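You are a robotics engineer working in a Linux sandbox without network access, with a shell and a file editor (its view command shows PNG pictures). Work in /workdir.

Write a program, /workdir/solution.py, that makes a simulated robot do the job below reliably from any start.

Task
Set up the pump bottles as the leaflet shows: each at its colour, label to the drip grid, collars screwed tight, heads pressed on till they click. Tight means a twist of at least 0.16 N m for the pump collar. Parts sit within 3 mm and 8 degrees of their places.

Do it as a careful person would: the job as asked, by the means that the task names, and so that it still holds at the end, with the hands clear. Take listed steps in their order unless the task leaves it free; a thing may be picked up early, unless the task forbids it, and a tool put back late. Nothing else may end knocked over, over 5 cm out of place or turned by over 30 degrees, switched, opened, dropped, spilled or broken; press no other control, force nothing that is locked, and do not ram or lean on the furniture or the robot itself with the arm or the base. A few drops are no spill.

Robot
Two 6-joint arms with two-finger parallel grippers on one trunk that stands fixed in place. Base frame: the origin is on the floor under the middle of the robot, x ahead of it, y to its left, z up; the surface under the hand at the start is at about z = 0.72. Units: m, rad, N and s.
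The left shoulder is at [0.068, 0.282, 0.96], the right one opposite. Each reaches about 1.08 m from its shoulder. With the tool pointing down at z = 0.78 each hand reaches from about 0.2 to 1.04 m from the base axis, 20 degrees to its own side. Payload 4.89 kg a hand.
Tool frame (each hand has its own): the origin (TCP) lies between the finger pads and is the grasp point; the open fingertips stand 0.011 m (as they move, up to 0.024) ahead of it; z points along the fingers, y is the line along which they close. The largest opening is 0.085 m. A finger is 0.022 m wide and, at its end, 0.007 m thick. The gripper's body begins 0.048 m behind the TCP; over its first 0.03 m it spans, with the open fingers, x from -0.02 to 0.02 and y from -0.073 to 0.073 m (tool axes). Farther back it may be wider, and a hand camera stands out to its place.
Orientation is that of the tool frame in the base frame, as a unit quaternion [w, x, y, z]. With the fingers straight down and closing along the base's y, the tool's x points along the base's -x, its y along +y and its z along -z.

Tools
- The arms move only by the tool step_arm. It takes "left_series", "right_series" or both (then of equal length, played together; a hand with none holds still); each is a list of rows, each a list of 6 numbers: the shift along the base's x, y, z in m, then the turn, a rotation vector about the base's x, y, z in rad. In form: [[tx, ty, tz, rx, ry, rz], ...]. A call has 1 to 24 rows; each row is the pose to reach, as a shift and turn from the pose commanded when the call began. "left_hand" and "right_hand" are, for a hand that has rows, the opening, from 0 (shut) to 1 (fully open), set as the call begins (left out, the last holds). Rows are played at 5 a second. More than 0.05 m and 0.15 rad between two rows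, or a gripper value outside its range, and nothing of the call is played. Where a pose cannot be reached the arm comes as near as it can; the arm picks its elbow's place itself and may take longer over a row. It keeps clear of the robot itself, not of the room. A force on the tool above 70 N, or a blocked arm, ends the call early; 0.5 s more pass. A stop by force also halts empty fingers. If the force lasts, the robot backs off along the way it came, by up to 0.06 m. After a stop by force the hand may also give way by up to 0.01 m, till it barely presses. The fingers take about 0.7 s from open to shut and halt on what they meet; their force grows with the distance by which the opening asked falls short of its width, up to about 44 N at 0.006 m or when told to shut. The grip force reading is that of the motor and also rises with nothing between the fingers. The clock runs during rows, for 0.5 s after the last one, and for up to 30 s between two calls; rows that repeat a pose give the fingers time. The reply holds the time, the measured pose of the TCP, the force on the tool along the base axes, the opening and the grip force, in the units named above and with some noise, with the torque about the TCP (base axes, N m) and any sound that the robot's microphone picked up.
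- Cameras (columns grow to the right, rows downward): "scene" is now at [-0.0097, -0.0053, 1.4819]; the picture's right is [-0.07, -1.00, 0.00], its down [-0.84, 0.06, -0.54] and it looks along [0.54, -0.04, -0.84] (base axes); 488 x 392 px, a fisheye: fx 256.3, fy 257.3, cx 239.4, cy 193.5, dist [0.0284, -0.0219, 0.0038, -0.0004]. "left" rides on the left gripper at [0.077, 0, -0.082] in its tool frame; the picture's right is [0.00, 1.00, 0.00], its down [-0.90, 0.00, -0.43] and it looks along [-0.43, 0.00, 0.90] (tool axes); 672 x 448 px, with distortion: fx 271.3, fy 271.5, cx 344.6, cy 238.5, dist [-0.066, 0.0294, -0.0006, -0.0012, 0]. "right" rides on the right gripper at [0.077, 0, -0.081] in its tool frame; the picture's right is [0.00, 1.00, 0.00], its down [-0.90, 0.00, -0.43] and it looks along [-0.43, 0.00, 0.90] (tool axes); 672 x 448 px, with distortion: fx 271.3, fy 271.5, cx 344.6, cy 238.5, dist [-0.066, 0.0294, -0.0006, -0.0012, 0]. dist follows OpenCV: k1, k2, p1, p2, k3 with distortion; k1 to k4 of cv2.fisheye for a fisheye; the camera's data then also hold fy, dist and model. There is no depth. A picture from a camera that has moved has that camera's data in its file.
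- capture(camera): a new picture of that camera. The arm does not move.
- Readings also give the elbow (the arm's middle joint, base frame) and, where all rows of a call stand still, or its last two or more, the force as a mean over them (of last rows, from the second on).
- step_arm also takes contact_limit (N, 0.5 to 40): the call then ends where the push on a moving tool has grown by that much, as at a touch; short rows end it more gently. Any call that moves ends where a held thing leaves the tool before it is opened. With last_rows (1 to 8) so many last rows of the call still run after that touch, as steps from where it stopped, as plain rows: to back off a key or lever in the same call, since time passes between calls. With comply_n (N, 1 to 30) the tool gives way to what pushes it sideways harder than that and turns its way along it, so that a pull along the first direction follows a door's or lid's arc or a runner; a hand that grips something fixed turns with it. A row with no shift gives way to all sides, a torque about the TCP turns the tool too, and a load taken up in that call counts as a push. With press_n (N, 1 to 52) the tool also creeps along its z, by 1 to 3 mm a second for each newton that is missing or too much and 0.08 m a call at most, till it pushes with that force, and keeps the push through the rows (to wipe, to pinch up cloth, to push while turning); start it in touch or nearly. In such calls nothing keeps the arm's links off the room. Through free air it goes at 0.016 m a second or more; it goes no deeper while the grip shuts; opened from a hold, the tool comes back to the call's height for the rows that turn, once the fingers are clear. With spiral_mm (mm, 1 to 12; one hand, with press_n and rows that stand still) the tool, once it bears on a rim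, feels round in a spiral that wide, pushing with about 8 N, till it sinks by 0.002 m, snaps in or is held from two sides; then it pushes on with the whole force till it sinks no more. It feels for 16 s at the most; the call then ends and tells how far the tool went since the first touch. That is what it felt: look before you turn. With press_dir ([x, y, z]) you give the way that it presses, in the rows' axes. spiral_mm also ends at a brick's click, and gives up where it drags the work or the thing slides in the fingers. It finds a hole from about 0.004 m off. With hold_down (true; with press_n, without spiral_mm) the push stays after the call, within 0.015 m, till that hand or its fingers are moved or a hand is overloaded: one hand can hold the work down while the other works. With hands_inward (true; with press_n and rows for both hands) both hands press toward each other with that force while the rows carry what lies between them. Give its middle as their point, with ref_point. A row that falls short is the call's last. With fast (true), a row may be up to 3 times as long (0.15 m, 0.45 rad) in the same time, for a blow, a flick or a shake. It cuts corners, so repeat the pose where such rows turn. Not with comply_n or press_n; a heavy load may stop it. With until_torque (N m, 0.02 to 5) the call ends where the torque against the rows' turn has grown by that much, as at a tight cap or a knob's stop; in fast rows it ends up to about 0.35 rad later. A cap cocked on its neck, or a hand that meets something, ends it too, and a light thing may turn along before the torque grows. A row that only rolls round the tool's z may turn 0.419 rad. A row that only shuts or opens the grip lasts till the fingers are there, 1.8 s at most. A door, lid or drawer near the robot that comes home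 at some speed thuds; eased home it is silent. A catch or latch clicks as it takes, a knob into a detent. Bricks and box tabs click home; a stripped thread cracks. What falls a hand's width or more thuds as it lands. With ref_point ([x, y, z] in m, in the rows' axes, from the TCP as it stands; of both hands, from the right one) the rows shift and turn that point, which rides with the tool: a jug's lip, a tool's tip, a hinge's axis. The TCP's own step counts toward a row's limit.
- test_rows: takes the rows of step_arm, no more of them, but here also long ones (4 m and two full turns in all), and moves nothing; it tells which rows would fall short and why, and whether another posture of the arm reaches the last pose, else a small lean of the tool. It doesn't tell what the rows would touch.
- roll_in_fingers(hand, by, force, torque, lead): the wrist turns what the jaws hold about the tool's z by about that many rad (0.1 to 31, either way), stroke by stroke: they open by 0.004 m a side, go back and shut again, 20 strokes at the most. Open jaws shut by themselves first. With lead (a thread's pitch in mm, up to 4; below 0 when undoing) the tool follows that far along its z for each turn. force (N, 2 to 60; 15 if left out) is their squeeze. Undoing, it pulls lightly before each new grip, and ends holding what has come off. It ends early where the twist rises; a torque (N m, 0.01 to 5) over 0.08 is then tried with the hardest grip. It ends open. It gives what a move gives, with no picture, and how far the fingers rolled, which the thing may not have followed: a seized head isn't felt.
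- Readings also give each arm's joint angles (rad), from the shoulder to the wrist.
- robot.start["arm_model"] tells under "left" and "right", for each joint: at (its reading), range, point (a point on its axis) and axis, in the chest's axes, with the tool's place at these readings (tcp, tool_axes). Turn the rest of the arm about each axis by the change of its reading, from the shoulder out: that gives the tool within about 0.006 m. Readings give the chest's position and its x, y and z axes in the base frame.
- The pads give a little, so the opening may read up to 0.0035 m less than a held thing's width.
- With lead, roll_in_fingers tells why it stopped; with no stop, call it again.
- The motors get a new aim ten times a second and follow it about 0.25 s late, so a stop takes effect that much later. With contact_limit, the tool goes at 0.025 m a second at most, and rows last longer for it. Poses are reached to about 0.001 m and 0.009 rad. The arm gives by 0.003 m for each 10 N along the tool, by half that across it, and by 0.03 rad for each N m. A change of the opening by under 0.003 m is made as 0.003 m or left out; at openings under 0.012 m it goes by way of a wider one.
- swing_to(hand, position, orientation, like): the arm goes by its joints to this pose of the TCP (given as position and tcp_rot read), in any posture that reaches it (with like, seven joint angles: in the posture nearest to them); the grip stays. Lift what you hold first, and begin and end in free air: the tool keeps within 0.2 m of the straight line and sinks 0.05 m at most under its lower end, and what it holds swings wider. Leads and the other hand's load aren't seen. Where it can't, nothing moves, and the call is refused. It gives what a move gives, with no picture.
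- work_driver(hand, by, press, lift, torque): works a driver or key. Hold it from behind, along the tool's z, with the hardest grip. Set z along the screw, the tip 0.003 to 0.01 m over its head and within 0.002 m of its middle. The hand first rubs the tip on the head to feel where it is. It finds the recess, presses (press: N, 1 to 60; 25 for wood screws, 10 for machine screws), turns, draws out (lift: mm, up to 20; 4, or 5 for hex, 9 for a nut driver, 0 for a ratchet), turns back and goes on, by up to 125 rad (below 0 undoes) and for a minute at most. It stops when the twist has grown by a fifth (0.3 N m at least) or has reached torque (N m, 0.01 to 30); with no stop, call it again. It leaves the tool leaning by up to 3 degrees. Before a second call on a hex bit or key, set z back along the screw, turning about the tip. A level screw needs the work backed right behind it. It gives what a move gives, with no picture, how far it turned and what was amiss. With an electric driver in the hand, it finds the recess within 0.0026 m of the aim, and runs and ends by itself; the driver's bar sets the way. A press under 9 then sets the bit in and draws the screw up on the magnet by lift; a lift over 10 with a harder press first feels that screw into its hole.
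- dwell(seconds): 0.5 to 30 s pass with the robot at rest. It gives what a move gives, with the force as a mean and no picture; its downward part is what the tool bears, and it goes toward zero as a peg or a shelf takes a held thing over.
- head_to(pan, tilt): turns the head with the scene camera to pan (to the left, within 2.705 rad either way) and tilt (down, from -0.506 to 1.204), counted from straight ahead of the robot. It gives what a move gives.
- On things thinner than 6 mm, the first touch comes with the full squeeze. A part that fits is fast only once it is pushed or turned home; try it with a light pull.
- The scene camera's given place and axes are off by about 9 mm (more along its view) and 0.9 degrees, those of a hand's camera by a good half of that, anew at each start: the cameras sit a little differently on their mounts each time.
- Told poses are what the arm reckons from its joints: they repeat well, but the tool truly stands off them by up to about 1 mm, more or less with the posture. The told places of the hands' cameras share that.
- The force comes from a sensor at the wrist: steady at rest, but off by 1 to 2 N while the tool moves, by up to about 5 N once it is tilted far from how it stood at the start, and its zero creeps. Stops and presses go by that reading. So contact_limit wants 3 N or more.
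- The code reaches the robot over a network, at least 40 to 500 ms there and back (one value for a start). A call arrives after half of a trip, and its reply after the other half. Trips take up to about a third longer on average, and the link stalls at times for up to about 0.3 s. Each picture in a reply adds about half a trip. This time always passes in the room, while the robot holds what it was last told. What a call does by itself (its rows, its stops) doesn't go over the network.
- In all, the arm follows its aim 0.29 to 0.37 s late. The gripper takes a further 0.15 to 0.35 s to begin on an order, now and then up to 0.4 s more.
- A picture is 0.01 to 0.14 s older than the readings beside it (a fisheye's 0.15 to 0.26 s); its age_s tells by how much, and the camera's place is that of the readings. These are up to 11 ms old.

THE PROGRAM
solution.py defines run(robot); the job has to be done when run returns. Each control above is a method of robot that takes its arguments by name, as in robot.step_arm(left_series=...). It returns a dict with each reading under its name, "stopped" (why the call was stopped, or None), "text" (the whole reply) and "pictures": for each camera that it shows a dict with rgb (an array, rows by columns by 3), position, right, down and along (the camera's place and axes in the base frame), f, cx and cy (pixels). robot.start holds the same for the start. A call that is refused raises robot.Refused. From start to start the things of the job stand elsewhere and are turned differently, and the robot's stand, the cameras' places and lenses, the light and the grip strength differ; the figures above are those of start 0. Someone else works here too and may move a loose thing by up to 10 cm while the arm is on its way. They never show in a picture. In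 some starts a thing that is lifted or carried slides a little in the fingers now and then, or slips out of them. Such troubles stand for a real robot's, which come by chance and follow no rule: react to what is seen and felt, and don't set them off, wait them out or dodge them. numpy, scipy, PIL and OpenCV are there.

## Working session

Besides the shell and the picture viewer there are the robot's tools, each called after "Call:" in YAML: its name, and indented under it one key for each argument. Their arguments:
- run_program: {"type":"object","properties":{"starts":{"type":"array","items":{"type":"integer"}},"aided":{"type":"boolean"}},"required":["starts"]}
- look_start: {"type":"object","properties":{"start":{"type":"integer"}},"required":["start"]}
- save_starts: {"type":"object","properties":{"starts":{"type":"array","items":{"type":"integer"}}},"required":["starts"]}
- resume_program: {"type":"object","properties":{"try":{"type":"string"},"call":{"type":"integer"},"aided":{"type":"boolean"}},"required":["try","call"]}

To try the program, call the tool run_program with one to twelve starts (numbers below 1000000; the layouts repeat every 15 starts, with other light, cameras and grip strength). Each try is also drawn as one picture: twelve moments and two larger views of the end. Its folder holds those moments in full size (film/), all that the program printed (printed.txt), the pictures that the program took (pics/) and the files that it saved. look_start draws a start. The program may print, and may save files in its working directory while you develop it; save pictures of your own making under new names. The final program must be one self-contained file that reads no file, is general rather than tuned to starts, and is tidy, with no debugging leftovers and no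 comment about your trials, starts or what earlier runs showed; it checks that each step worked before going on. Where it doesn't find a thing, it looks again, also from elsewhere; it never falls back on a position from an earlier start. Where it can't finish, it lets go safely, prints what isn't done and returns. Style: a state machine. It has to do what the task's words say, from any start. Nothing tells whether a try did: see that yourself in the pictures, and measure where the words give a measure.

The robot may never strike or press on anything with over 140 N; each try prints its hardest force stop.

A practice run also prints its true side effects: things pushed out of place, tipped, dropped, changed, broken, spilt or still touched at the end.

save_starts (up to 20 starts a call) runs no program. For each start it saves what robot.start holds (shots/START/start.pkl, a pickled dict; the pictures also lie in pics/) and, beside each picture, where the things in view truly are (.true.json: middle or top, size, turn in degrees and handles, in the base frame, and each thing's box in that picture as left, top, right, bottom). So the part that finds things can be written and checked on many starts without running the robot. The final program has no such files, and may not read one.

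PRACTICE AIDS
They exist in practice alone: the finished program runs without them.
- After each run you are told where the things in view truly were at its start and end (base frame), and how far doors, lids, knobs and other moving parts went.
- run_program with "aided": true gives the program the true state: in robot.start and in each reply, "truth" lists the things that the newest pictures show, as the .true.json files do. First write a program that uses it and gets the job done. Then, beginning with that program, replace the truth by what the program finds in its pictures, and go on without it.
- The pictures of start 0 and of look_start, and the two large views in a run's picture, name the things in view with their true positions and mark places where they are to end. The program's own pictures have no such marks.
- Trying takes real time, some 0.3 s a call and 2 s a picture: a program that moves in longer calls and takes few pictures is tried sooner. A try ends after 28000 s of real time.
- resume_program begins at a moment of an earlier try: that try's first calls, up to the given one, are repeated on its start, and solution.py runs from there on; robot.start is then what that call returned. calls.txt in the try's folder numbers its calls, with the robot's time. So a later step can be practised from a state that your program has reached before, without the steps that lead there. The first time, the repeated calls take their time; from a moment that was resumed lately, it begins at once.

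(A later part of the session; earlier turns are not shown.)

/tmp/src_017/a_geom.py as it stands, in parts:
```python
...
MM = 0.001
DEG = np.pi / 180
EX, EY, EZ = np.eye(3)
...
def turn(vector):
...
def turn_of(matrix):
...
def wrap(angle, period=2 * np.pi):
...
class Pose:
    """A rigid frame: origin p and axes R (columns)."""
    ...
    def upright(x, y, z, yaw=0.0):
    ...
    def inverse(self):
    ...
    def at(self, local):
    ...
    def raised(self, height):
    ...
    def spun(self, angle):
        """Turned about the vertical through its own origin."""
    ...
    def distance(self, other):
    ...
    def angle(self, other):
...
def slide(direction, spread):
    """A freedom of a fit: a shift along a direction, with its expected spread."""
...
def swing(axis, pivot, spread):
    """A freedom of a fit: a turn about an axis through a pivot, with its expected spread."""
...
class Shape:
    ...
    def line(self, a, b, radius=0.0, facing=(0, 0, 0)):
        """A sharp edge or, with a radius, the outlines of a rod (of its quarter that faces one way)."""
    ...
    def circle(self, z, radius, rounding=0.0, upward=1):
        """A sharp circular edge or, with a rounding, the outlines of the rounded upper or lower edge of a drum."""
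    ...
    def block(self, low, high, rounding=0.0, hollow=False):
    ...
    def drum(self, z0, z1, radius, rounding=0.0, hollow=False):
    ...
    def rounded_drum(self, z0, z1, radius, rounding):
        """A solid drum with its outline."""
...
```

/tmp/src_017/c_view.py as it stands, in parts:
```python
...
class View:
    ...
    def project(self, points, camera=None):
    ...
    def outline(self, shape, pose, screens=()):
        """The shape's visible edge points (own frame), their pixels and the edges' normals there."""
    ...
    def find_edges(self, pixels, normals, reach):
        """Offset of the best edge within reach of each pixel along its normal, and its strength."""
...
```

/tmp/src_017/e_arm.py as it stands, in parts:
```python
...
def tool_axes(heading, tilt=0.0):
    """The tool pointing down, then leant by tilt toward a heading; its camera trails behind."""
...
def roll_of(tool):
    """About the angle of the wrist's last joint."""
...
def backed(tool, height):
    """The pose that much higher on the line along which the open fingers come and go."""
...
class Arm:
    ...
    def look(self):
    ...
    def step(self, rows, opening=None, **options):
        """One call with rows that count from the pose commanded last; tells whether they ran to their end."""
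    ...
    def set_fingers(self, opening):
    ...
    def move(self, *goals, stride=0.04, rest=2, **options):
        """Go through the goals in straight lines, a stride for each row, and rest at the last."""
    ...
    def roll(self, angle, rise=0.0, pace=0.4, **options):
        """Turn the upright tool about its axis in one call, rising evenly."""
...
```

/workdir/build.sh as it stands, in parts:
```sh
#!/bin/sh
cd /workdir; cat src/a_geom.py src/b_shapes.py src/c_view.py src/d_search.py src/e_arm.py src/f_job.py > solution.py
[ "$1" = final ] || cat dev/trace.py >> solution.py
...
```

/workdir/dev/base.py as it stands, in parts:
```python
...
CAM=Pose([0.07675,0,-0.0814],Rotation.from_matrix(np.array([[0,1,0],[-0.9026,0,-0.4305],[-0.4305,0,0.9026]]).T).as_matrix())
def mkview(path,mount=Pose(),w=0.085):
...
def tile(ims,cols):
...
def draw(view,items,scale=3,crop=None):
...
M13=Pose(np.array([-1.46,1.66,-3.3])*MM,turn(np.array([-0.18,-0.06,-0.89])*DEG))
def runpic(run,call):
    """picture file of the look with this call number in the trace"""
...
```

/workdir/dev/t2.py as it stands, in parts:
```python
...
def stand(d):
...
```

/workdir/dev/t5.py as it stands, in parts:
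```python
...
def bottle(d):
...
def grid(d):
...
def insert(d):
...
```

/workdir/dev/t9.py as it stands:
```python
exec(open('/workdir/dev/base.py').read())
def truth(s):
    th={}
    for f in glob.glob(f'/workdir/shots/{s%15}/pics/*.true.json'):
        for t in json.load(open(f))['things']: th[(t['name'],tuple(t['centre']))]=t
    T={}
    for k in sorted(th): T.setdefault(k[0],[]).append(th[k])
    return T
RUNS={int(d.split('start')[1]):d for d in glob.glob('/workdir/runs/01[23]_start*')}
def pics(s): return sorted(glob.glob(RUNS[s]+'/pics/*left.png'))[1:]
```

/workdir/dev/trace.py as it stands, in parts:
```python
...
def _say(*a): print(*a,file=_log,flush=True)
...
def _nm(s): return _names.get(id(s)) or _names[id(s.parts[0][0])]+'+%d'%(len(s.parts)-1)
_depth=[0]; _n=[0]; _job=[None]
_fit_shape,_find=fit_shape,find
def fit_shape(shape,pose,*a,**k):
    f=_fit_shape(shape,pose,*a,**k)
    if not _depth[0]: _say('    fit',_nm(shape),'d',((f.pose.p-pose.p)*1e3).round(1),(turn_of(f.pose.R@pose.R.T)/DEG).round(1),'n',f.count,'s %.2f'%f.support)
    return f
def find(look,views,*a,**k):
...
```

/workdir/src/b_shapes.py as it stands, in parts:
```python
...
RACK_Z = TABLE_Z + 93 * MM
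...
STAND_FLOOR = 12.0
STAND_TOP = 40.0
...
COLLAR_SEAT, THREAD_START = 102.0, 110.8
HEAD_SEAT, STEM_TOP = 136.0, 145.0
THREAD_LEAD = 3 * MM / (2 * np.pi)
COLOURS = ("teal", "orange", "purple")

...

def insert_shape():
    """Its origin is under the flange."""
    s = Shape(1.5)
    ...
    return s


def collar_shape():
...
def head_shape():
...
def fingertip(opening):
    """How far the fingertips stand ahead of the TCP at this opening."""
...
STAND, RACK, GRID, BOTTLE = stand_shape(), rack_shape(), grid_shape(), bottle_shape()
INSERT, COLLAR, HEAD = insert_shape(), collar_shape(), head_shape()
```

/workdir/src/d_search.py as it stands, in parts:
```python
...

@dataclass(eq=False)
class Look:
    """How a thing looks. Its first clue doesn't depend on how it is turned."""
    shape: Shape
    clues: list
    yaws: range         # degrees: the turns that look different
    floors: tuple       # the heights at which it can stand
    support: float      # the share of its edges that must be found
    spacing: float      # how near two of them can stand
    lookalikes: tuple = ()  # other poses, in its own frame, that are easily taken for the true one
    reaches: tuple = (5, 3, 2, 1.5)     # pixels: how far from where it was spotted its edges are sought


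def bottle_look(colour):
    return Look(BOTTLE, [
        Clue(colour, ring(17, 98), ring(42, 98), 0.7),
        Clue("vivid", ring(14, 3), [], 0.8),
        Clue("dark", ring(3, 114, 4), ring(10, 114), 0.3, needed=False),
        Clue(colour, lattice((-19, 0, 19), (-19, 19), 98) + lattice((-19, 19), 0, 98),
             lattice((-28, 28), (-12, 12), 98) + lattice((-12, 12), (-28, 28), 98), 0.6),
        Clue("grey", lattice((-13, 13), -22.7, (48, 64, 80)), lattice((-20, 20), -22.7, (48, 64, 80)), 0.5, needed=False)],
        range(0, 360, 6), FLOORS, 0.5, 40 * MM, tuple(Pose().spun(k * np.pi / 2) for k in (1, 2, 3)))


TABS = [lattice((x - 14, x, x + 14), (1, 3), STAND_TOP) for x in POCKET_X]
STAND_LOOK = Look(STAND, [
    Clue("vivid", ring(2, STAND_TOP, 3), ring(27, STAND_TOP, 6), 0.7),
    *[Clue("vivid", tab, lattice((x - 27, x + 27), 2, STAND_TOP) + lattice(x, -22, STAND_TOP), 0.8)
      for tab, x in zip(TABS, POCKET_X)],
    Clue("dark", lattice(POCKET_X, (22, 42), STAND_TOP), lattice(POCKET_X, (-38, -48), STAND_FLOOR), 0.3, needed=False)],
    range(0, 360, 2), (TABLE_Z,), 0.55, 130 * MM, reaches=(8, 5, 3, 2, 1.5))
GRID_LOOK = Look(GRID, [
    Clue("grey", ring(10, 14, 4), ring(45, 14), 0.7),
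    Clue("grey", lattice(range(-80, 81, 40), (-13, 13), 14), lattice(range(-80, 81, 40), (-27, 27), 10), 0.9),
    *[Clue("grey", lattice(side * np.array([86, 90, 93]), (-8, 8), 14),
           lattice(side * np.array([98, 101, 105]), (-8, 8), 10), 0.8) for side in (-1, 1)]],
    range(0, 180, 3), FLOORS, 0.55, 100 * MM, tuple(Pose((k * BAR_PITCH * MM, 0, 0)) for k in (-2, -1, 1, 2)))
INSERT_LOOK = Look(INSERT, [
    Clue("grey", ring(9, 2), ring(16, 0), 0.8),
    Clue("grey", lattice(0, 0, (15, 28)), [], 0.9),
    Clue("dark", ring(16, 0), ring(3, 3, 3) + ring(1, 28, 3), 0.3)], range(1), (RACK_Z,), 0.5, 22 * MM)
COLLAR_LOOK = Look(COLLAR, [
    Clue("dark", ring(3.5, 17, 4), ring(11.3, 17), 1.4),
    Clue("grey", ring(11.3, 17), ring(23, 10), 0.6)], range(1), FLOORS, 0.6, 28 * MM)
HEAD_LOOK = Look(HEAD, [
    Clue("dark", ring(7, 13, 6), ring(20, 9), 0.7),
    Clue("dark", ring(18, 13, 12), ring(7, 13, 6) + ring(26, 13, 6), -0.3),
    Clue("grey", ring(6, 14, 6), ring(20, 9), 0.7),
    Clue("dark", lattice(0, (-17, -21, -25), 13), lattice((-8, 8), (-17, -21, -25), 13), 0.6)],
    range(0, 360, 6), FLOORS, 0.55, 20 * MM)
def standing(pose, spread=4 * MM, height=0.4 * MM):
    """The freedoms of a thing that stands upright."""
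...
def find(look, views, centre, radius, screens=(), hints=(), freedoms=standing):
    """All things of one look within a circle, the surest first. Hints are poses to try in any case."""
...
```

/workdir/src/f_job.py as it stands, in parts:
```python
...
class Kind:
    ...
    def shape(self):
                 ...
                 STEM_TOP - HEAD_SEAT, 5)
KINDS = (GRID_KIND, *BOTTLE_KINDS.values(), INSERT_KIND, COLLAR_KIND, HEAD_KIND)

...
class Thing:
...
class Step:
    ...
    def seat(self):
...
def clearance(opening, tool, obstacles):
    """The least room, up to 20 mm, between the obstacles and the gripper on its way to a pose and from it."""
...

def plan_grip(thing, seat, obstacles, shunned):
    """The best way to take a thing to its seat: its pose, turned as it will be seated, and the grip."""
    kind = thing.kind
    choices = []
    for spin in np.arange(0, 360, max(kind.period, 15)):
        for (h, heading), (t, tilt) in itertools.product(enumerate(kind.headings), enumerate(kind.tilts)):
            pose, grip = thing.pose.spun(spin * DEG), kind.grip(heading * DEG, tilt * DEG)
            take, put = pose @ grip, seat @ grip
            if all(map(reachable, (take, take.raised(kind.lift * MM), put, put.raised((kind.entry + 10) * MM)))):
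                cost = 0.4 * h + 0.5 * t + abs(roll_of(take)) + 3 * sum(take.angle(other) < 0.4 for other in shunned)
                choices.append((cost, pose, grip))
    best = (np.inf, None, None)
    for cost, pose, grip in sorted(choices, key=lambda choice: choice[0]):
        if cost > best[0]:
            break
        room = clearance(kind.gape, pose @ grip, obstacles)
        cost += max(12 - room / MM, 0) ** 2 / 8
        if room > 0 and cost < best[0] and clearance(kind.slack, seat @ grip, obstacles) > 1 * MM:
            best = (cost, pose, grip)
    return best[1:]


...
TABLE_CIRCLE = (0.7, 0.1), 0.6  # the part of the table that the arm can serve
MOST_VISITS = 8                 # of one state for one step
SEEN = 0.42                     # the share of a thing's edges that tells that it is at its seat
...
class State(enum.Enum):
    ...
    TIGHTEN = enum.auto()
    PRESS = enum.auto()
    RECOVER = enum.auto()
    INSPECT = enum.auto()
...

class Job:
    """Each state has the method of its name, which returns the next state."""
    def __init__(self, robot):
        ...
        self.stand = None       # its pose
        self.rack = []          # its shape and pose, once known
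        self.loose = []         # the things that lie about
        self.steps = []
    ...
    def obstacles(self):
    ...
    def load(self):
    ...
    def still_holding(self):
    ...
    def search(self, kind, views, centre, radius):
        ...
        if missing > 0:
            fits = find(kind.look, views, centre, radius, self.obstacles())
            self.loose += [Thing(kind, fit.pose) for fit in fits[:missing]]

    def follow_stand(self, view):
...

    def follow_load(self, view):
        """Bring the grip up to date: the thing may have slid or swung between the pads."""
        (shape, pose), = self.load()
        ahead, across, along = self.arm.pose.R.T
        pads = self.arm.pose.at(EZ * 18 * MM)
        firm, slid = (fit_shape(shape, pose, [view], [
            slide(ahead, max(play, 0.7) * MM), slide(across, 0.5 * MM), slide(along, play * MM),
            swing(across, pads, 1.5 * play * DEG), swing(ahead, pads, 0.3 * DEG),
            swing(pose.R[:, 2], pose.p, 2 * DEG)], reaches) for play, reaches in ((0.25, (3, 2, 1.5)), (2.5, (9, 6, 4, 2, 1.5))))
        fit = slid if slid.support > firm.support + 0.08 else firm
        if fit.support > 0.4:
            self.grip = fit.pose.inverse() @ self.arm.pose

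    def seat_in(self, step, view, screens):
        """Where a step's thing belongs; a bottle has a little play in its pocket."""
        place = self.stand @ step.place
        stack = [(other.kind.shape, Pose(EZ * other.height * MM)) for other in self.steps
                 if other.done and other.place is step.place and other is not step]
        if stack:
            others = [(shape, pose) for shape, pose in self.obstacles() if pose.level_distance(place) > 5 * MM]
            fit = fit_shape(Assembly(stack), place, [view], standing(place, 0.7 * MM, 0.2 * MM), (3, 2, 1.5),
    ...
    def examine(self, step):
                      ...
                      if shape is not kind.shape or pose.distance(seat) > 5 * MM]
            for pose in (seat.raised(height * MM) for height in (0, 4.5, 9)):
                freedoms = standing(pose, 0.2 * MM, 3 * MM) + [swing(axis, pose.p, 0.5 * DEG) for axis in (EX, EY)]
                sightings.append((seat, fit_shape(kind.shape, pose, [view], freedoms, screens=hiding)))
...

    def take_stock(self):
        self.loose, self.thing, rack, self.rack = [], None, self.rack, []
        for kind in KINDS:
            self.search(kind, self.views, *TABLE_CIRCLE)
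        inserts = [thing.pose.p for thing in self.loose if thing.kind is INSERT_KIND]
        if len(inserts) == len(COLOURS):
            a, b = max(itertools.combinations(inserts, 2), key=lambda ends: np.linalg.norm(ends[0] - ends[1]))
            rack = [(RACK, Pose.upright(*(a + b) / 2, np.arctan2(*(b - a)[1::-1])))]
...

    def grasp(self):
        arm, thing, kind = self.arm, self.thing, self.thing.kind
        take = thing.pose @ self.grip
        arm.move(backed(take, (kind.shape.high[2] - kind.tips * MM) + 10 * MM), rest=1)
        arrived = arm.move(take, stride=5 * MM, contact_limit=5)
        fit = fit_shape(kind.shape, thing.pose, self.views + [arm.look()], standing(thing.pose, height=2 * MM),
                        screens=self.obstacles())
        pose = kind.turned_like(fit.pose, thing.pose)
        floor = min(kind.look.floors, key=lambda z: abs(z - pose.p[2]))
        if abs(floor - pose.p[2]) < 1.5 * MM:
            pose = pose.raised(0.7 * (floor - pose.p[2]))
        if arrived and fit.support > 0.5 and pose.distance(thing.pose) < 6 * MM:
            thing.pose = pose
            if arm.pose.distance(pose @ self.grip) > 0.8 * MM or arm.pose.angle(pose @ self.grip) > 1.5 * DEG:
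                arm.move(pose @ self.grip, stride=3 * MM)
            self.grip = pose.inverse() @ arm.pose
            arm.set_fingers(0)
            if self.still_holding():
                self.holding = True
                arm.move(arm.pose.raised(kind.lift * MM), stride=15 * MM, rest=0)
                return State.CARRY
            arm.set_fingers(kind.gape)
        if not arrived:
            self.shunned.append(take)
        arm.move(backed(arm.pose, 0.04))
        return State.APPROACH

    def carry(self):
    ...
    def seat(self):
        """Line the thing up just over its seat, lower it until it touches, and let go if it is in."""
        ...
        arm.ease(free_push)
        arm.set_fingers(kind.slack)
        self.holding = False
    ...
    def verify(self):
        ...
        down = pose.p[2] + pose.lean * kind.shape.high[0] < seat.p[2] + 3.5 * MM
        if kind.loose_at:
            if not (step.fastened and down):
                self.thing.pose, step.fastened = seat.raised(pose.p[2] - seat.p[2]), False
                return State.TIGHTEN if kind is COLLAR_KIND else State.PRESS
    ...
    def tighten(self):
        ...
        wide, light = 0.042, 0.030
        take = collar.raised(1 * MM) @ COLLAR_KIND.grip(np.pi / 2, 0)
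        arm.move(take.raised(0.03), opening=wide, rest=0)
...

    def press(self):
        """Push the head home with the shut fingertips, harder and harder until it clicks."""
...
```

View /tmp/m.png

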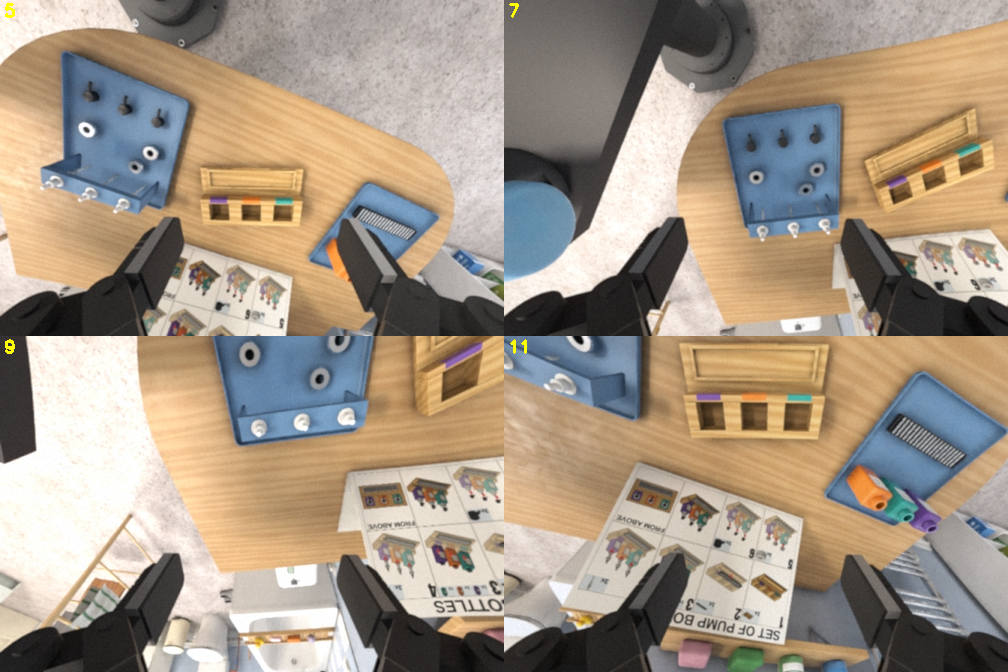

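```bash
cd /workdir && cat > dev/edit.py <<'E'
import re
class F:
    def __init__(s,p): s.p='/workdir/src/'+p; s.s=open(s.p).read()
    def rep(s,a,b,n=1):
        assert s.s.count(a)==n,(a,s.s.count(a)); s.s=s.s.replace(a,b)
    def method(s,name,new):
        m=re.search(r'(    @staticmethod\n|    @property\n)?    def %s\(.*?(?=\n    def |\n    @|\n    # ----|\n\ndef |\n\n@|\n\n[A-Zc])'%name,s.s,re.S); assert m,name
        s.s=s.s[:m.start()]+new+s.s[m.end()+(0 if new else 1):]
    def func(s,name,new):
        m=re.search(r'^def %s\(.*?(?=\n\n\n)'%name,s.s,re.S|re.M); assert m,name
        s.s=s.s[:m.start()]+new.rstrip('\n')+s.s[m.end():]
    def save(s): open(s.p,'w').write(s.s)
E
python3 - <<'E'
import sys; sys.path.insert(0,'dev')
from edit import F
f=F('b_shapes.py')
f.func('insert_shape','''def insert_shape(whole=True):
    """Its origin is under the flange, where it hangs in the rack or in a bottle."""
    s = Shape(1.5)
    for bottom, top, radius in ((0, 3, 12), (0, 17, 7), (14, 31, 3.5), (-29, 2, 7.25), (-84, -26, 2.3)):
        if whole or bottom >= 0:
            s.rounded_drum(bottom, top, radius, 1)
    return s
''')
f.rep("INSERT, COLLAR, HEAD = insert_shape(), collar_shape(), head_shape()","INSERT, INSERT_TOP, COLLAR, HEAD = insert_shape(), insert_shape(whole=False), collar_shape(), head_shape()")
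f.rep("COLOURS = (","RACK_SPAN = 130.0\nCOLOURS = (")
f.save()
f=F('d_search.py')
f.rep("INSERT_LOOK = Look(INSERT, [","INSERT_LOOK = Look(INSERT_TOP, [")
f.rep("range(1), (RACK_Z,), 0.5, 22 * MM)","range(1), (RACK_Z,), 0.55, 22 * MM)")
f.save()
f=F('f_job.py')
a=f.s.index("@dataclass(eq=False)\nclass Kind"); b=f.s.index("KINDS = (GRID_KIND")
f.s=f.s[:a]+'''@dataclass(eq=False)
class Kind:
    """Lengths are in mm and angles in degrees; of several choices the first are liked best."""
    name: str
    shape: Shape
    look: Look
    period: float           # the turn after which it looks the same
    width: float            # between the pads
    tips: tuple             # how far above its origin the fingertips stay: low, or high enough for a tray's rim
    headings: tuple         # of the tool, in the thing's frame
    lift: float             # how far it is drawn straight up
    entry: float            # how far above its seat it begins to go on or in
    loose_at: float = 0     # how far above its seat it may stop while it isn't fastened
    tilts: tuple = (0, 5, -5, 10, -10, 15, 20, 25, 30, 35, 40)

    @property
    def gape(self):
        """The opening with which the fingers come and go."""
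        return (self.width + 9) * MM

    def grip(self, heading=90, tilt=0, tips=None):
        """The tool's pose in the thing's frame."""
        axes, slope = tool_axes(heading * DEG, tilt * DEG), np.sin(tilt * DEG)
        point = EZ * ((tips or self.tips[0]) + 11 * abs(slope)) + turn(EZ * heading * DEG) @ EX * 9 * slope
        return Pose(point * MM - axes[:, 2] * fingertip(self.width * MM), axes)

    def rolled(self, pose):
        """The poses that look different to which it can roll between the pads."""
        return [pose @ Pose().spun(spin * DEG) for spin in (range(-40, 41, 10) if self.period == 360 else (0,))]

    def turned_like(self, pose, other):
        """Of the poses that look the same, the one that is turned most like the other."""
        change = wrap(pose.yaw - other.yaw)
        return pose.spun(wrap(change, self.period * DEG) - change)


ROUND = 0.01
GRID_KIND = Kind("drip grid", GRID, GRID_LOOK, period=180, width=36, tips=(7, 11.7), headings=(180,), lift=30, entry=4.6)
BOTTLE_KINDS = {colour: Kind(f"{colour} bottle", BOTTLE, bottle_look(colour), period=360, width=24, tips=(99.5,),
                             headings=(130, 115, 145, 100, 160, 85, 175, 70, 190, 45, 215), lift=30,
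                             entry=STAND_TOP - STAND_FLOOR, tilts=tuple(range(20, 66, 5))) for colour in COLOURS}
INSERT_KIND = Kind("insert", INSERT, INSERT_LOOK, period=ROUND, width=14, tips=(4.5,), headings=(90,), lift=95, entry=84)
COLLAR_KIND = Kind("collar", COLLAR, COLLAR_LOOK, period=ROUND, width=32, tips=(3, 11.9), headings=(90,), lift=25,
                   entry=STEM_TOP - COLLAR_SEAT, loose_at=THREAD_START - COLLAR_SEAT)
HEAD_KIND = Kind("head", HEAD, HEAD_LOOK, period=360, width=21, tips=(2, 12.4), headings=(90, 75, 105, 60, 120), lift=25,
                 entry=STEM_TOP - HEAD_SEAT, loose_at=5)
'''+f.s[b:]
f.func('plan_grip','''def plan_grip(thing, seat, obstacles, shunned):
    """The best way to take a thing to its seat: its pose, turned as it will be seated, and the grip."""
    kind = thing.kind
    choices = []
    for (h, heading), (t, tilt), (k, tips) in itertools.product(*map(enumerate, (kind.headings, kind.tilts, kind.tips))):
        grip = kind.grip(heading, tilt, tips)
        for pose in (thing.pose.spun(spin * DEG) for spin in np.arange(0, 360, max(kind.period, 15))):
            take, put = pose @ grip, seat @ grip
            if all(map(reachable, (take, take.raised(kind.lift * MM), put, put.raised((kind.entry + 10) * MM)))):
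                failures = sum(take.distance(other) < 4 * MM and take.angle(other) < 0.4 for other in shunned)
                choices.append((0.4 * h + 0.5 * t + 2.3 * k + abs(roll_of(take)) + 4 * failures, pose, grip))
    best = (np.inf, None, None)
    for cost, pose, grip in sorted(choices, key=lambda choice: choice[0]):
        if cost > best[0]:
            break
        room = clearance(kind.gape, pose @ grip, obstacles)
        cost += max(12 - room / MM, 0) ** 2 / 8
        if room > 0 and cost < best[0] and clearance(kind.gape, seat @ grip, obstacles) > 1 * MM:
            best = (cost, pose, grip)
    return best[1:]
''')
f.rep("MOST_VISITS = 8                 #","MOST_VISITS = 12                #")
f.rep("    PRESS = enum.auto()\n","    ALIGN = enum.auto()\n    PRESS = enum.auto()\n")
f.rep("        self.rack = []          # its shape and pose, once known\n","        self.holes = []         # of the rack: where inserts were seen to hang, the latest first\n")
f.method('around','''    def rack(self):
        """Its shape and pose, once both its outer holes are known."""
        return [(RACK, Pose.upright(*(a + b) / 2, np.arctan2(*(b - a)[1::-1])))
                for a, b in itertools.combinations(self.holes, 2) if abs(np.linalg.norm(a - b) / MM - RACK_SPAN) < 4][:1]

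    def around(self):
        """The shapes and poses of what isn't part of the stand, without the thing being worked on."""
        return self.rack() + [(thing.kind.shape, thing.pose) for thing in self.loose if thing is not self.thing]
''')
f.rep('''            fits = find(kind.look, views, centre, radius, self.obstacles())
            self.loose += [Thing(kind, fit.pose) for fit in fits[:missing]]
''','''            poses = [fit.pose for fit in find(kind.look, views, centre, radius, self.obstacles())[:missing]]
            self.loose += [Thing(kind, pose) for pose in poses]
            if kind is INSERT_KIND:
                self.holes = [pose.p for pose in poses] + self.holes
''')
f.method('take_stock','''    def take_stock(self):
        self.loose, self.thing = [], None
        for kind in KINDS:
            self.search(kind, self.views, *TABLE_CIRCLE)
        complete = len(self.loose) == sum(not step.done for step in self.steps)
        return State.CHOOSE if complete or self.visits[State.TAKE_STOCK] > 1 else State.SURVEY
''')
f.method('follow_load','''    def follow_load(self, view):
        """Bring the grip up to date: the thing may have slid, swung or rolled between the pads."""
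        (shape, held), = self.load()
        ahead, across, along = self.arm.pose.R.T
        pads = self.arm.pose.at(EZ * 18 * MM)

        def fit(pose, play, reaches):
            return fit_shape(shape, pose, [view], [
                slide(ahead, max(play, 0.7) * MM), slide(across, 0.5 * MM), slide(along, play * MM),
                swing(across, pads, 1.5 * play * DEG), swing(ahead, pads, 0.3 * DEG),
                swing(pose.R[:, 2], pose.p, 5 * DEG)], reaches)

        firm = fit(held, 0.25, (3, 2, 1.5))
        moved = [fit(pose, *search) for pose in self.thing.kind.rolled(held)
                 for search in ((0.7, (5, 3, 2, 1.5)), (2.5, (9, 6, 4, 2, 1.5)))]
        best = max(moved, key=lambda other: other.support)
        best = best if best.support > firm.support + 0.08 else firm
        if best.support > 0.4:
            self.grip = best.pose.inverse() @ self.arm.pose
''')
f.rep('''            for pose in (seat.raised(height * MM) for height in (0, 4.5, 9)):
''','''            for pose in (pose.raised(height * MM) for pose in kind.rolled(seat) for height in (0, 4.5, 9)):
''')
f.method('grasp','''    def grasp(self):
        """Look again from just above the thing; then come down, shut the fingers and lift it."""
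        arm, thing, kind = self.arm, self.thing, self.thing.kind
        take = thing.pose @ self.grip
        free = arm.move(backed(take, kind.shape.high[2] + (10 - kind.tips[0]) * MM), stride=8 * MM, contact_limit=5)
        view = arm.look()
        near, both = (fit_shape(kind.look.shape, thing.pose, views, standing(thing.pose, height=2 * MM),
                                screens=self.obstacles()) for views in ([view], self.views + [view]))
        if free and near.support > 0.5 and both.support > 0.5 and both.pose.distance(thing.pose) < 6 * MM:
            thing.pose = kind.turned_like(both.pose, thing.pose)
            sag = min((z - thing.pose.p[2] for z in kind.look.floors), key=abs)
            thing.pose = thing.pose.raised(0.7 * sag if abs(sag) < 1.5 * MM else 0)
            take = thing.pose @ self.grip
            free = arm.move(take, stride=4 * MM, contact_limit=5)
            if free:
                self.grip = thing.pose.inverse() @ arm.pose
                arm.set_fingers(0)
                self.holding = self.still_holding()
                if self.holding:
                    arm.move(arm.pose.raised(kind.lift * MM), stride=15 * MM, rest=0)
                    return State.CARRY
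                arm.set_fingers(kind.gape)
        if not free:
            self.shunned.append(take)
        arm.move(backed(arm.pose, 0.04))
        return State.APPROACH
''')
f.rep("arm.set_fingers(kind.slack)","arm.set_fingers(kind.gape)")
f.rep('''        if kind.loose_at:
            if not (step.fastened and down):
''','''        if kind is HEAD_KIND and abs(wrap(pose.yaw - seat.yaw)) > 4.5 * DEG:
            self.thing.pose = Pose.upright(*seat.p[:2], pose.p[2], pose.yaw)
            return State.ALIGN
        if kind.loose_at:
            if not (step.fastened and down):
''')
f.rep("COLLAR_KIND.grip(np.pi / 2, 0)","COLLAR_KIND.grip()")
f.rep("    def press(self):",'''    def align(self):
        """Turn the head on its stem until its spout faces the grid."""
        arm, head = self.arm, self.thing.pose
        take = head.raised(2 * MM) @ HEAD_KIND.grip()
        arm.move(take.raised(0.025), opening=HEAD_KIND.gape)
        if arm.move(take, stride=4 * MM, contact_limit=5):
            arm.set_fingers(0)
            arm.roll(wrap(self.stand.yaw - head.yaw), pace=0.06, until_torque=0.15)
            arm.set_fingers(HEAD_KIND.gape)
        return State.VERIFY

    def press(self):''')
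f.save()
E
python3 - <<'E'
p='/workdir/dev/trace.py'; s=open(p).read()
s=s.replace('''    if not _depth[0]: _say('    fit',_nm(shape),'d',((f.pose.p-pose.p)*1e3).round(1),(turn_of(f.pose.R@pose.R.T)/DEG).round(1),'n',f.count,'s %.2f'%f.support)
''','''    if not _depth[0] and not (_quiet[0] and not isinstance(shape,Assembly)): _say('    fit',_nm(shape),'d',((f.pose.p-pose.p)*1e3).round(1),(turn_of(f.pose.R@pose.R.T)/DEG).round(1),'n',f.count,'s %.2f'%f.support)
    _fits.append(f)
''').replace("_depth=[0];","_quiet=[0]; _fits=[]; _depth=[0];")
s+='''_fl,_ex=Job.follow_load,Job.examine
def _fl2(s,view):
    _quiet[0]=1; _fits.clear(); a=s.load()[0][1]; _fl(s,view); b=s.load()[0][1]; _quiet[0]=0; T=s.arm.pose.R
    _say('    load',_nm(s.thing.kind.shape),'d',((b.p-a.p)@T*1e3).round(1),(turn_of(b.R@a.R.T)@T/DEG).round(1),'n',_fits[0].count,'firm %.2f best %.2f'%(_fits[0].support,max(f.support for f in _fits)))
def _ex2(s,step):
    _quiet[0]=1; seat,f=_ex(s,step); _quiet[0]=0; p=step.kind.turned_like(f.pose,seat)
    _say('    exam',_nm(step.kind.shape),'d',((p.p-seat.p)*1e3).round(1),(turn_of(p.R@seat.R.T)/DEG).round(1),'n',f.count,'s %.2f'%f.support); return seat,f
Job.follow_load,Job.examine=_fl2,_ex2
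'''
open(p,'w').write(s)
E
./build.sh; cat dev/t12.py | head -40
```

```text
1510 solution.py
exec(open('/workdir/dev/t9.py').read())
MO=pickle.load(open('dev/mounts.pkl','rb'))
K={'bamboo bottle stand':STAND_LOOK,'drip grid':GRID_LOOK,'pump insert':INSERT_LOOK,'pump collar':COLLAR_LOOK,'pump head':HEAD_LOOK,**{c+' bottle':bottle_look(c) for c in COLOURS}}
only=[a for a in sys.argv[1:] if not a.isdigit()]
for s in [int(a) for a in sys.argv[1:] if a.isdigit()]:
    T=truth(s); V=[mkview(p,Pose(*MO[s][:2])) for p in pics(s)[:6]]; out=[]; t0=time.time()
    for name,k in K.items():
        if only and not any(o in name for o in only): continue
        tr=[Pose.upright(*t['centre'][:2],k.floors[0],t['yaw']*DEG) for t in T.get(name,[])]
        if k is HEAD_LOOK: tr=[Pose(p.at((0,.0095,0)),p.R) for p in tr]
        F=find(k,V,(0.7,0.1),0.6); o=[]
        for f in F:
            d=[f.pose.distance(q) for q in tr]+[9]; i=np.argmin(d)
            dy=wrap(f.pose.yaw-tr[i].yaw,np.pi if k is GRID_LOOK else 2*np.pi)/DEG if i<len(tr) and len(k.yaws)>1 else 0
            o.append('%.2f'%f.support+('' if d[i]<0.003 and abs(dy)<4 else '!(%.0fmm %.0f n%d)'%(d[i]*1e3,dy,f.count)))
        out.append(name.split()[-1 if 'pump' in name else 0][:4]+' '+','.join(o)+('' if len(F)==(3 if 'pump' in name else 1) else ' #%d'%len(F)))
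    print(s,'%.0fs'%(time.time()-t0),' | '.join(out),flush=True)
```

```bash
cd /workdir && (python3 dev/t12.py 0 1 2 3 4 5 6 insert & python3 dev/t12.py 7 8 9 10 11 12 14 insert; wait) | sort -n; cat > dev/t21.py <<'E'
exec(open('/workdir/dev/base.py').read()); exec(open('/workdir/src/f_job.py').read())
def mount(s):
    mp,mR,sp,sR=pickle.load(open(f'/tmp/mo{s}.pkl','rb')); return Pose(mp,mR)
import re,types
for s in (1,2,4,5,6,7):
    run=f'018_start{s}'; L=open(f'/workdir/runs/{run}/trace.txt').read().split('\n'); out=[]
    for i,l in enumerate(L):
        if re.match('(CARRY|SEAT) 1 head',l):
            c=[int(m.split()[0][1:]) for m in L[i+1:i+5] if m.endswith(' look')][0]
            v=mkview(runpic(run,c),mount(s),.0208); T=v.told@CAM.inverse()
            j=Job.__new__(Job); j.arm=types.SimpleNamespace(pose=T); j.thing=Thing(HEAD_KIND,None); j.holding=True; j.grip=HEAD_KIND.grip()
            a=j.load()[0][1]; j.follow_load(v); b=j.load()[0][1]
            f=fit_shape(HEAD,b,[v],standing(b,.1*MM,.1*MM),(1.5,))
            out.append('%s%s s%.2f'%(((b.p-a.p)@T.R*1e3).round(1),(turn_of(b.R@a.R.T)@T.R/DEG).round(0).astype(int),f.support))
    print(s,' '.join(out[:2]),'\n ',' '.join(out[2:4]),'\n ',' '.join(out[4:]))
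E
python3 dev/t21.py
```

```text
0 3s inse 0.76,0.77,0.71
1 3s inse 0.79,0.80,0.79
2 3s inse 0.78,0.78,0.78
3 3s inse 0.75,0.70,0.73
4 3s inse 0.82,0.83,0.71
5 2s inse 0.74,0.74,0.75
6 3s inse 0.80,0.80,0.82
7 3s inse 0.82,0.81,0.82
8 3s inse 0.86,0.87,0.84
9 2s inse 0.81,0.77,0.80
10 3s inse 0.70,0.67,0.70
11 3s inse 0.71,0.72,0.67
12 3s inse 0.57!(4mm 0 n388),0.61!(4mm 0 n316),0.57!(4mm 0 n294)
14 3s inse 0.83,0.79,0.76
1 [-0.6  0.3  1. ][0 2 1] s0.78 [-0.1  0.2  0. ][0 0 1] s0.65 
  [-1.   0.4  0.5][0 2 0] s0.87 [-0.9  0.3  0.4][0 2 0] s0.82 
  [-0.7  0.3  0.2][  0   2 -17] s0.77 [-0.6  0.3  0.1][  0   2 -17] s0.80
2 [-0.9  0.2  0.9][ 0  2 -1] s0.73 [-0.3  0.1 -0. ][0 0 0] s0.66 
  [-1.7  0.2  0.8][0 2 0] s0.63 [-1.8  0.2  0.8][0 2 0] s0.72 
  [-1.8  0.2  1.6][0 1 0] s0.73 [-1.8  0.2  1.6][0 2 0] s0.70
4 [-1.   0.  -0.1][0 0 1] s0.66 [-1.   0.1 -0.1][0 0 1] s0.71 
  [0.3 0.  0.2][0 2 0] s0.79 [0.3 0.  0.2][0 3 0] s0.85 
  
5 [-0.7 -0.1 -0. ][0 0 0] s0.64 [-0.7 -0.1 -0.1][0 0 0] s0.69 
  [-0.1 -0.2  0. ][0 0 0] s0.68 [-0.  -0.1  0. ][0 0 0] s0.68 
  [-0.3  0.  -0. ][ 0  0 -1] s0.65 [-0.2 -0.1 -0. ][0 0 0] s0.71
6 [-0.4  0.1  0.1][0 3 1] s0.80 [-0.5  0.1 -0. ][0 0 0] s0.69 
  [-1.1  0.1 -0.8][ 0  0 21] s0.75 [-1.4  0.  -0.8][-1 -2 22] s0.75 
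  [-0.8  0.1  0.7][0 2 1] s0.85 [-0.4  0.  -0. ][0 0 1] s0.76
7 [-0.9  0.1 -0.1][0 0 1] s0.67 [-0.9  0.1 -0.1][0 0 1] s0.67 
  [-0.4  0.  -0. ][0 0 0] s0.65 [-0.4  0.1 -0. ][0 0 0] s0.68 
  [-0.8  0.1 -0.1][0 0 0] s0.73 [-0.9  0.1 -0.1][0 0 0] s0.68
```

```bash
cd /workdir && cat > dev/t22.py <<'E'
exec(open('/workdir/dev/base.py').read()); exec(open('/workdir/src/f_job.py').read())
def mount(s):
    mp,mR,sp,sR=pickle.load(open(f'/tmp/mo{s}.pkl','rb')); return Pose(mp,mR)
import re
def looks(run,pat):
    L=open(f'/workdir/runs/{run}/trace.txt').read().split('\n')
    return [[int(m.split()[0][1:]) for m in L[i+1:i+6] if m.endswith(' look')][0] for i,l in enumerate(L) if re.match(pat,l)]
ims=[]
for s,pat,k,w,spin in ((7,'GRASP 1 head',0,.041,0),(7,'SEAT 1 head',1,.0208,0),(6,'SEAT 1 head',1,.0208,-21),(4,'GRASP 4 head',0,.041,-30)):
    run=f'018_start{s}'; v=mkview(runpic(run,looks(run,pat)[k]),mount(s),w); T=v.told@CAM.inverse()
    P=(T@HEAD_KIND.grip().inverse())@Pose().spun(spin*DEG)
    if 'GRASP' in pat: P=Pose.upright(*P.p[:2],.724,P.yaw)
    f=fit_shape(HEAD,P,[v],standing(P,1*MM,.2*MM)); print(f.support,f.count,(f.pose.p-P.p)@T.R*1e3)
    q=v.project(f.pose.at((0,-.008,.008))).astype(int)
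    ims.append(draw(v,[(HEAD,f.pose)],scale=7,crop=(q[0]-28,q[1]-50,q[0]+28,q[1]+48)))
cv2.imwrite('/tmp/m.png',(255*(tile(ims,4)/255.)**.6).astype('u1')[...,::-1])
E
python3 dev/t22.py
```

```text
0.7450980392156863 102 [-0.15866601  0.11861297 -0.0110982 ]
0.6885245901639344 61 [-0.43334347  0.12413056  0.01332531]
0.7457627118644068 59 [-1.66987067  0.08612772 -0.05497687]
0.73 100 [-0.67521306 -0.07201525  0.0054087 ]
```

View /tmp/m.png

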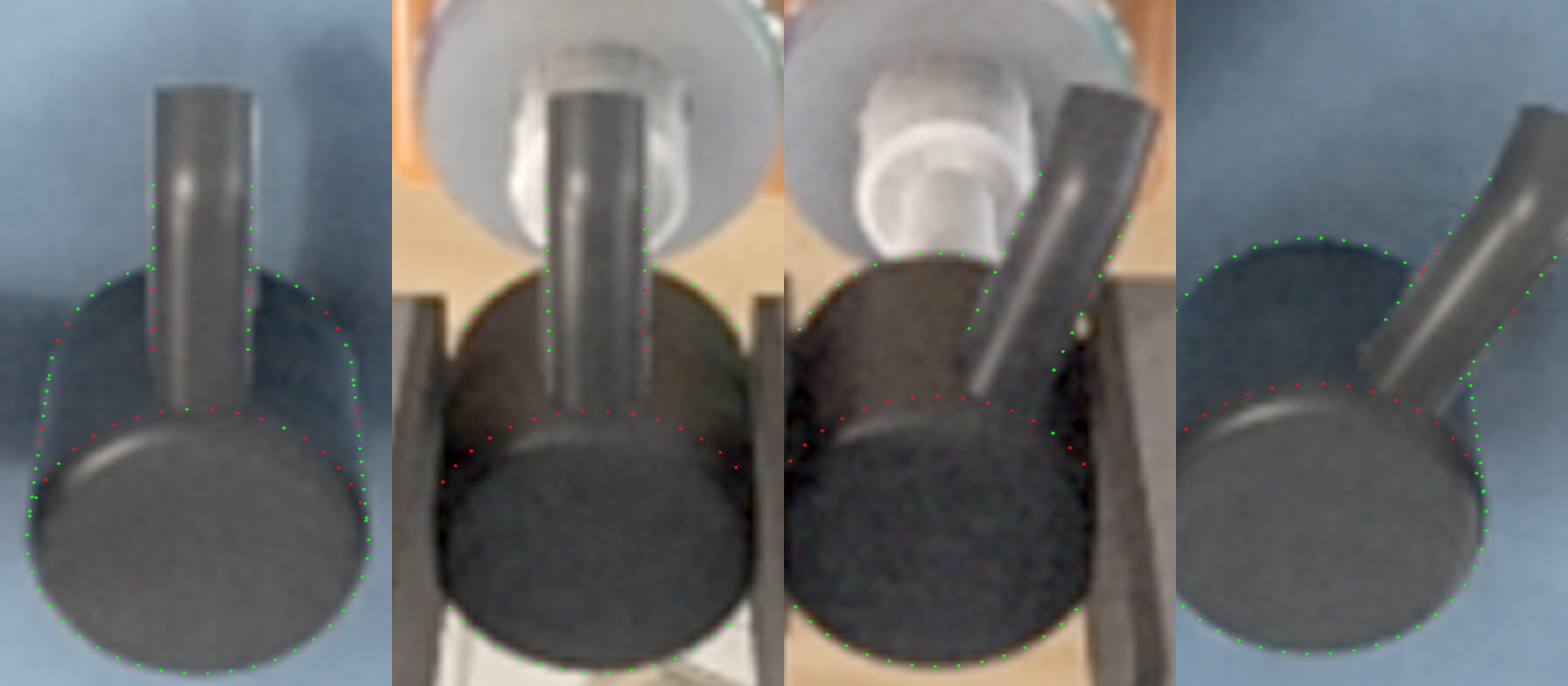

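```bash
cd /workdir && cat >> dev/base.py <<'E'
import re
def mount(s):
    if s==13: return M13
    mp,mR,sp,sR=pickle.load(open(f'/tmp/mo{s}.pkl','rb')); return Pose(mp,mR)
def looks(run,pat):
    L=open(f'/workdir/runs/{run}/trace.txt').read().split('\n')
    return [[int(m.split()[0][1:]) for m in L[i+1:i+7] if m.endswith(' look')][0] for i,l in enumerate(L) if re.match(pat,l)]
E
cat > dev/t23.py <<'E'
exec(open('/workdir/dev/base.py').read()); exec(open('/workdir/src/f_job.py').read())
def mk(r,h,ro,zs,rs,yt,zt,ye):
    s=Shape(1.5); s.drum(0,h,r,ro); s.circle(h,r,ro,1); s.circle(0,r,0.5,-1); s.line((0,0,0),(0,0,h-ro),r)
    s.block((-rs,-27,zs-rs),(rs,0,zs+rs),rs); s.line((0,-11,zs),(0,-23.5,zs),rs)
    s.line((0,-24,zs-.3),(0,yt,zt),rs); s.line((-2.5,ye,zt),(2.5,ye,zt)); return s
sets=[]
for s,k in ((1,0),(2,1),(5,0),(6,2),(7,0),(7,2),(4,3),(4,4)):
    run=f'018_start{s}'; g=looks(run,'GRASP . head')[k]; a=max(c for c in looks(run,'APPROACH . head') if c<g)
    V=[mkview(runpic(run,c),mount(s),.041) for c in (a,g)]; T=V[1].told@CAM.inverse()
    F=find(HEAD_LOOK,V,T.p,.01); sets.append((V,F[0].pose))
def cost(x):
    S=mk(*x); c=[]
    for V,P in sets:
        f=fit_shape(S,P,V,standing(P,1*MM,.3*MM),(2,1.5))
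        for v in V:
            pts,px,nr=v.outline(S,f.pose); off,st=v.find_edges(px,nr,2.5); c.append(np.where(st>6,np.minimum(np.abs(off),1.2)**2,.8))
    return np.concatenate(c).mean()
x=np.array([10.5,17,1.5,12.85,2.8,-28,9,-30]); best=cost(x)
for step in (1,.5,.25):
  for rep in range(2):
    for i in range(8):
        for d in (1,-1):
            while True:
                y=x.copy(); y[i]+=d*step*(.3 if i in(0,4) else 1)
                if y[2]<.2: break
                c=cost(y)
                if c<best-1e-4: x,best=y,c
                else: break
  print(step,x.round(2),best,flush=True)
S=mk(*x); ims=[]
for V,P in sets[4:]:
    f=fit_shape(S,P,V,standing(P,1*MM,.3*MM)); v=V[1]; q=v.project(f.pose.at((0,-.008,.008))).astype(int); print(f.support,(f.pose.p-P.p)*1e3)
    ims.append(draw(v,[(S,f.pose)],scale=5,crop=(q[0]-38,q[1]-50,q[0]+38,q[1]+48)))
cv2.imwrite('/tmp/m.png',(255*(tile(ims,4)/255.)**.6).astype('u1')[...,::-1])
E
time python3 dev/t23.py
```

```text
1 [ 10.2   17.     0.5    5.85   2.8  -28.    10.   -28.  ] 0.2707440405992127
0.5 [ 10.2   17.     0.5    5.85   2.8  -28.    10.   -28.  ] 0.2707440405992127
0.25 [ 10.12  17.     0.25   6.1    2.8  -28.25  10.   -28.25] 0.2632960641559913
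0.8379888268156425 [-0.29246412  0.22233764 -0.07442846]
0.8324022346368715 [-0.26350517  0.13432084 -0.050041  ]
0.9382022471910112 [-0.16637755  0.17447506 -0.03848994]
0.8192090395480226 [-0.16345137  0.36847353 -0.02435583]
real	0m15.120s
user	0m14.814s
sys	0m0.281s
```

View /tmp/m.png

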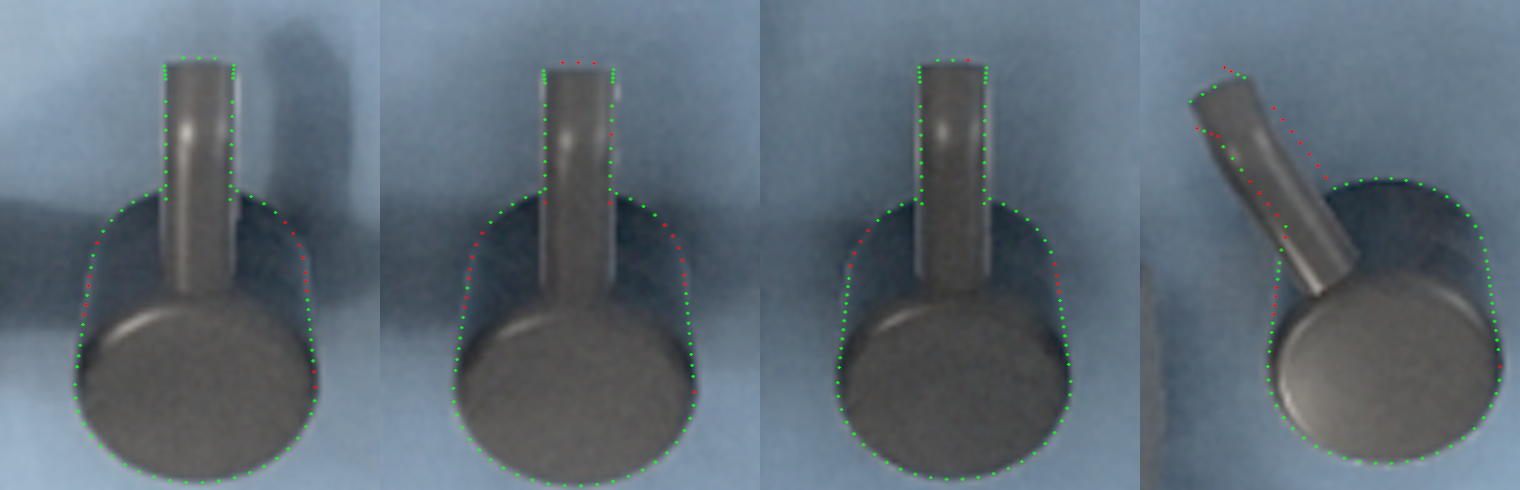

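```bash
cd /workdir && sed -i 's/x=np.array(\[10.5,17,1.5,12.85,2.8,-28,9,-30\])/x=np.array([10.35,17,1.5,13.2,2.8,-28.5,10,-28.5])/; s/for i in range(8):/for i in (1,2,5,6,7):/' dev/t23.py && python3 dev/t23.py
```

```text
1 [ 10.35  17.     1.5   13.2    2.8  -27.5   10.   -28.5 ] 0.31467713585635193
0.5 [ 10.35  17.     1.5   13.2    2.8  -27.5   10.   -28.5 ] 0.31467713585635193
0.25 [ 10.35  17.     1.25  13.2    2.8  -27.5   10.25 -28.5 ] 0.31276046123925616
0.8421052631578947 [-0.08314527  0.09558421 -0.01883637]
0.7848837209302325 [-0.06564318  0.07051676  0.02818003]
0.8529411764705882 [ 0.00720383 -0.01394422  0.00431007]
0.8728323699421965 [-0.05081254  0.17136176  0.00084151]
```

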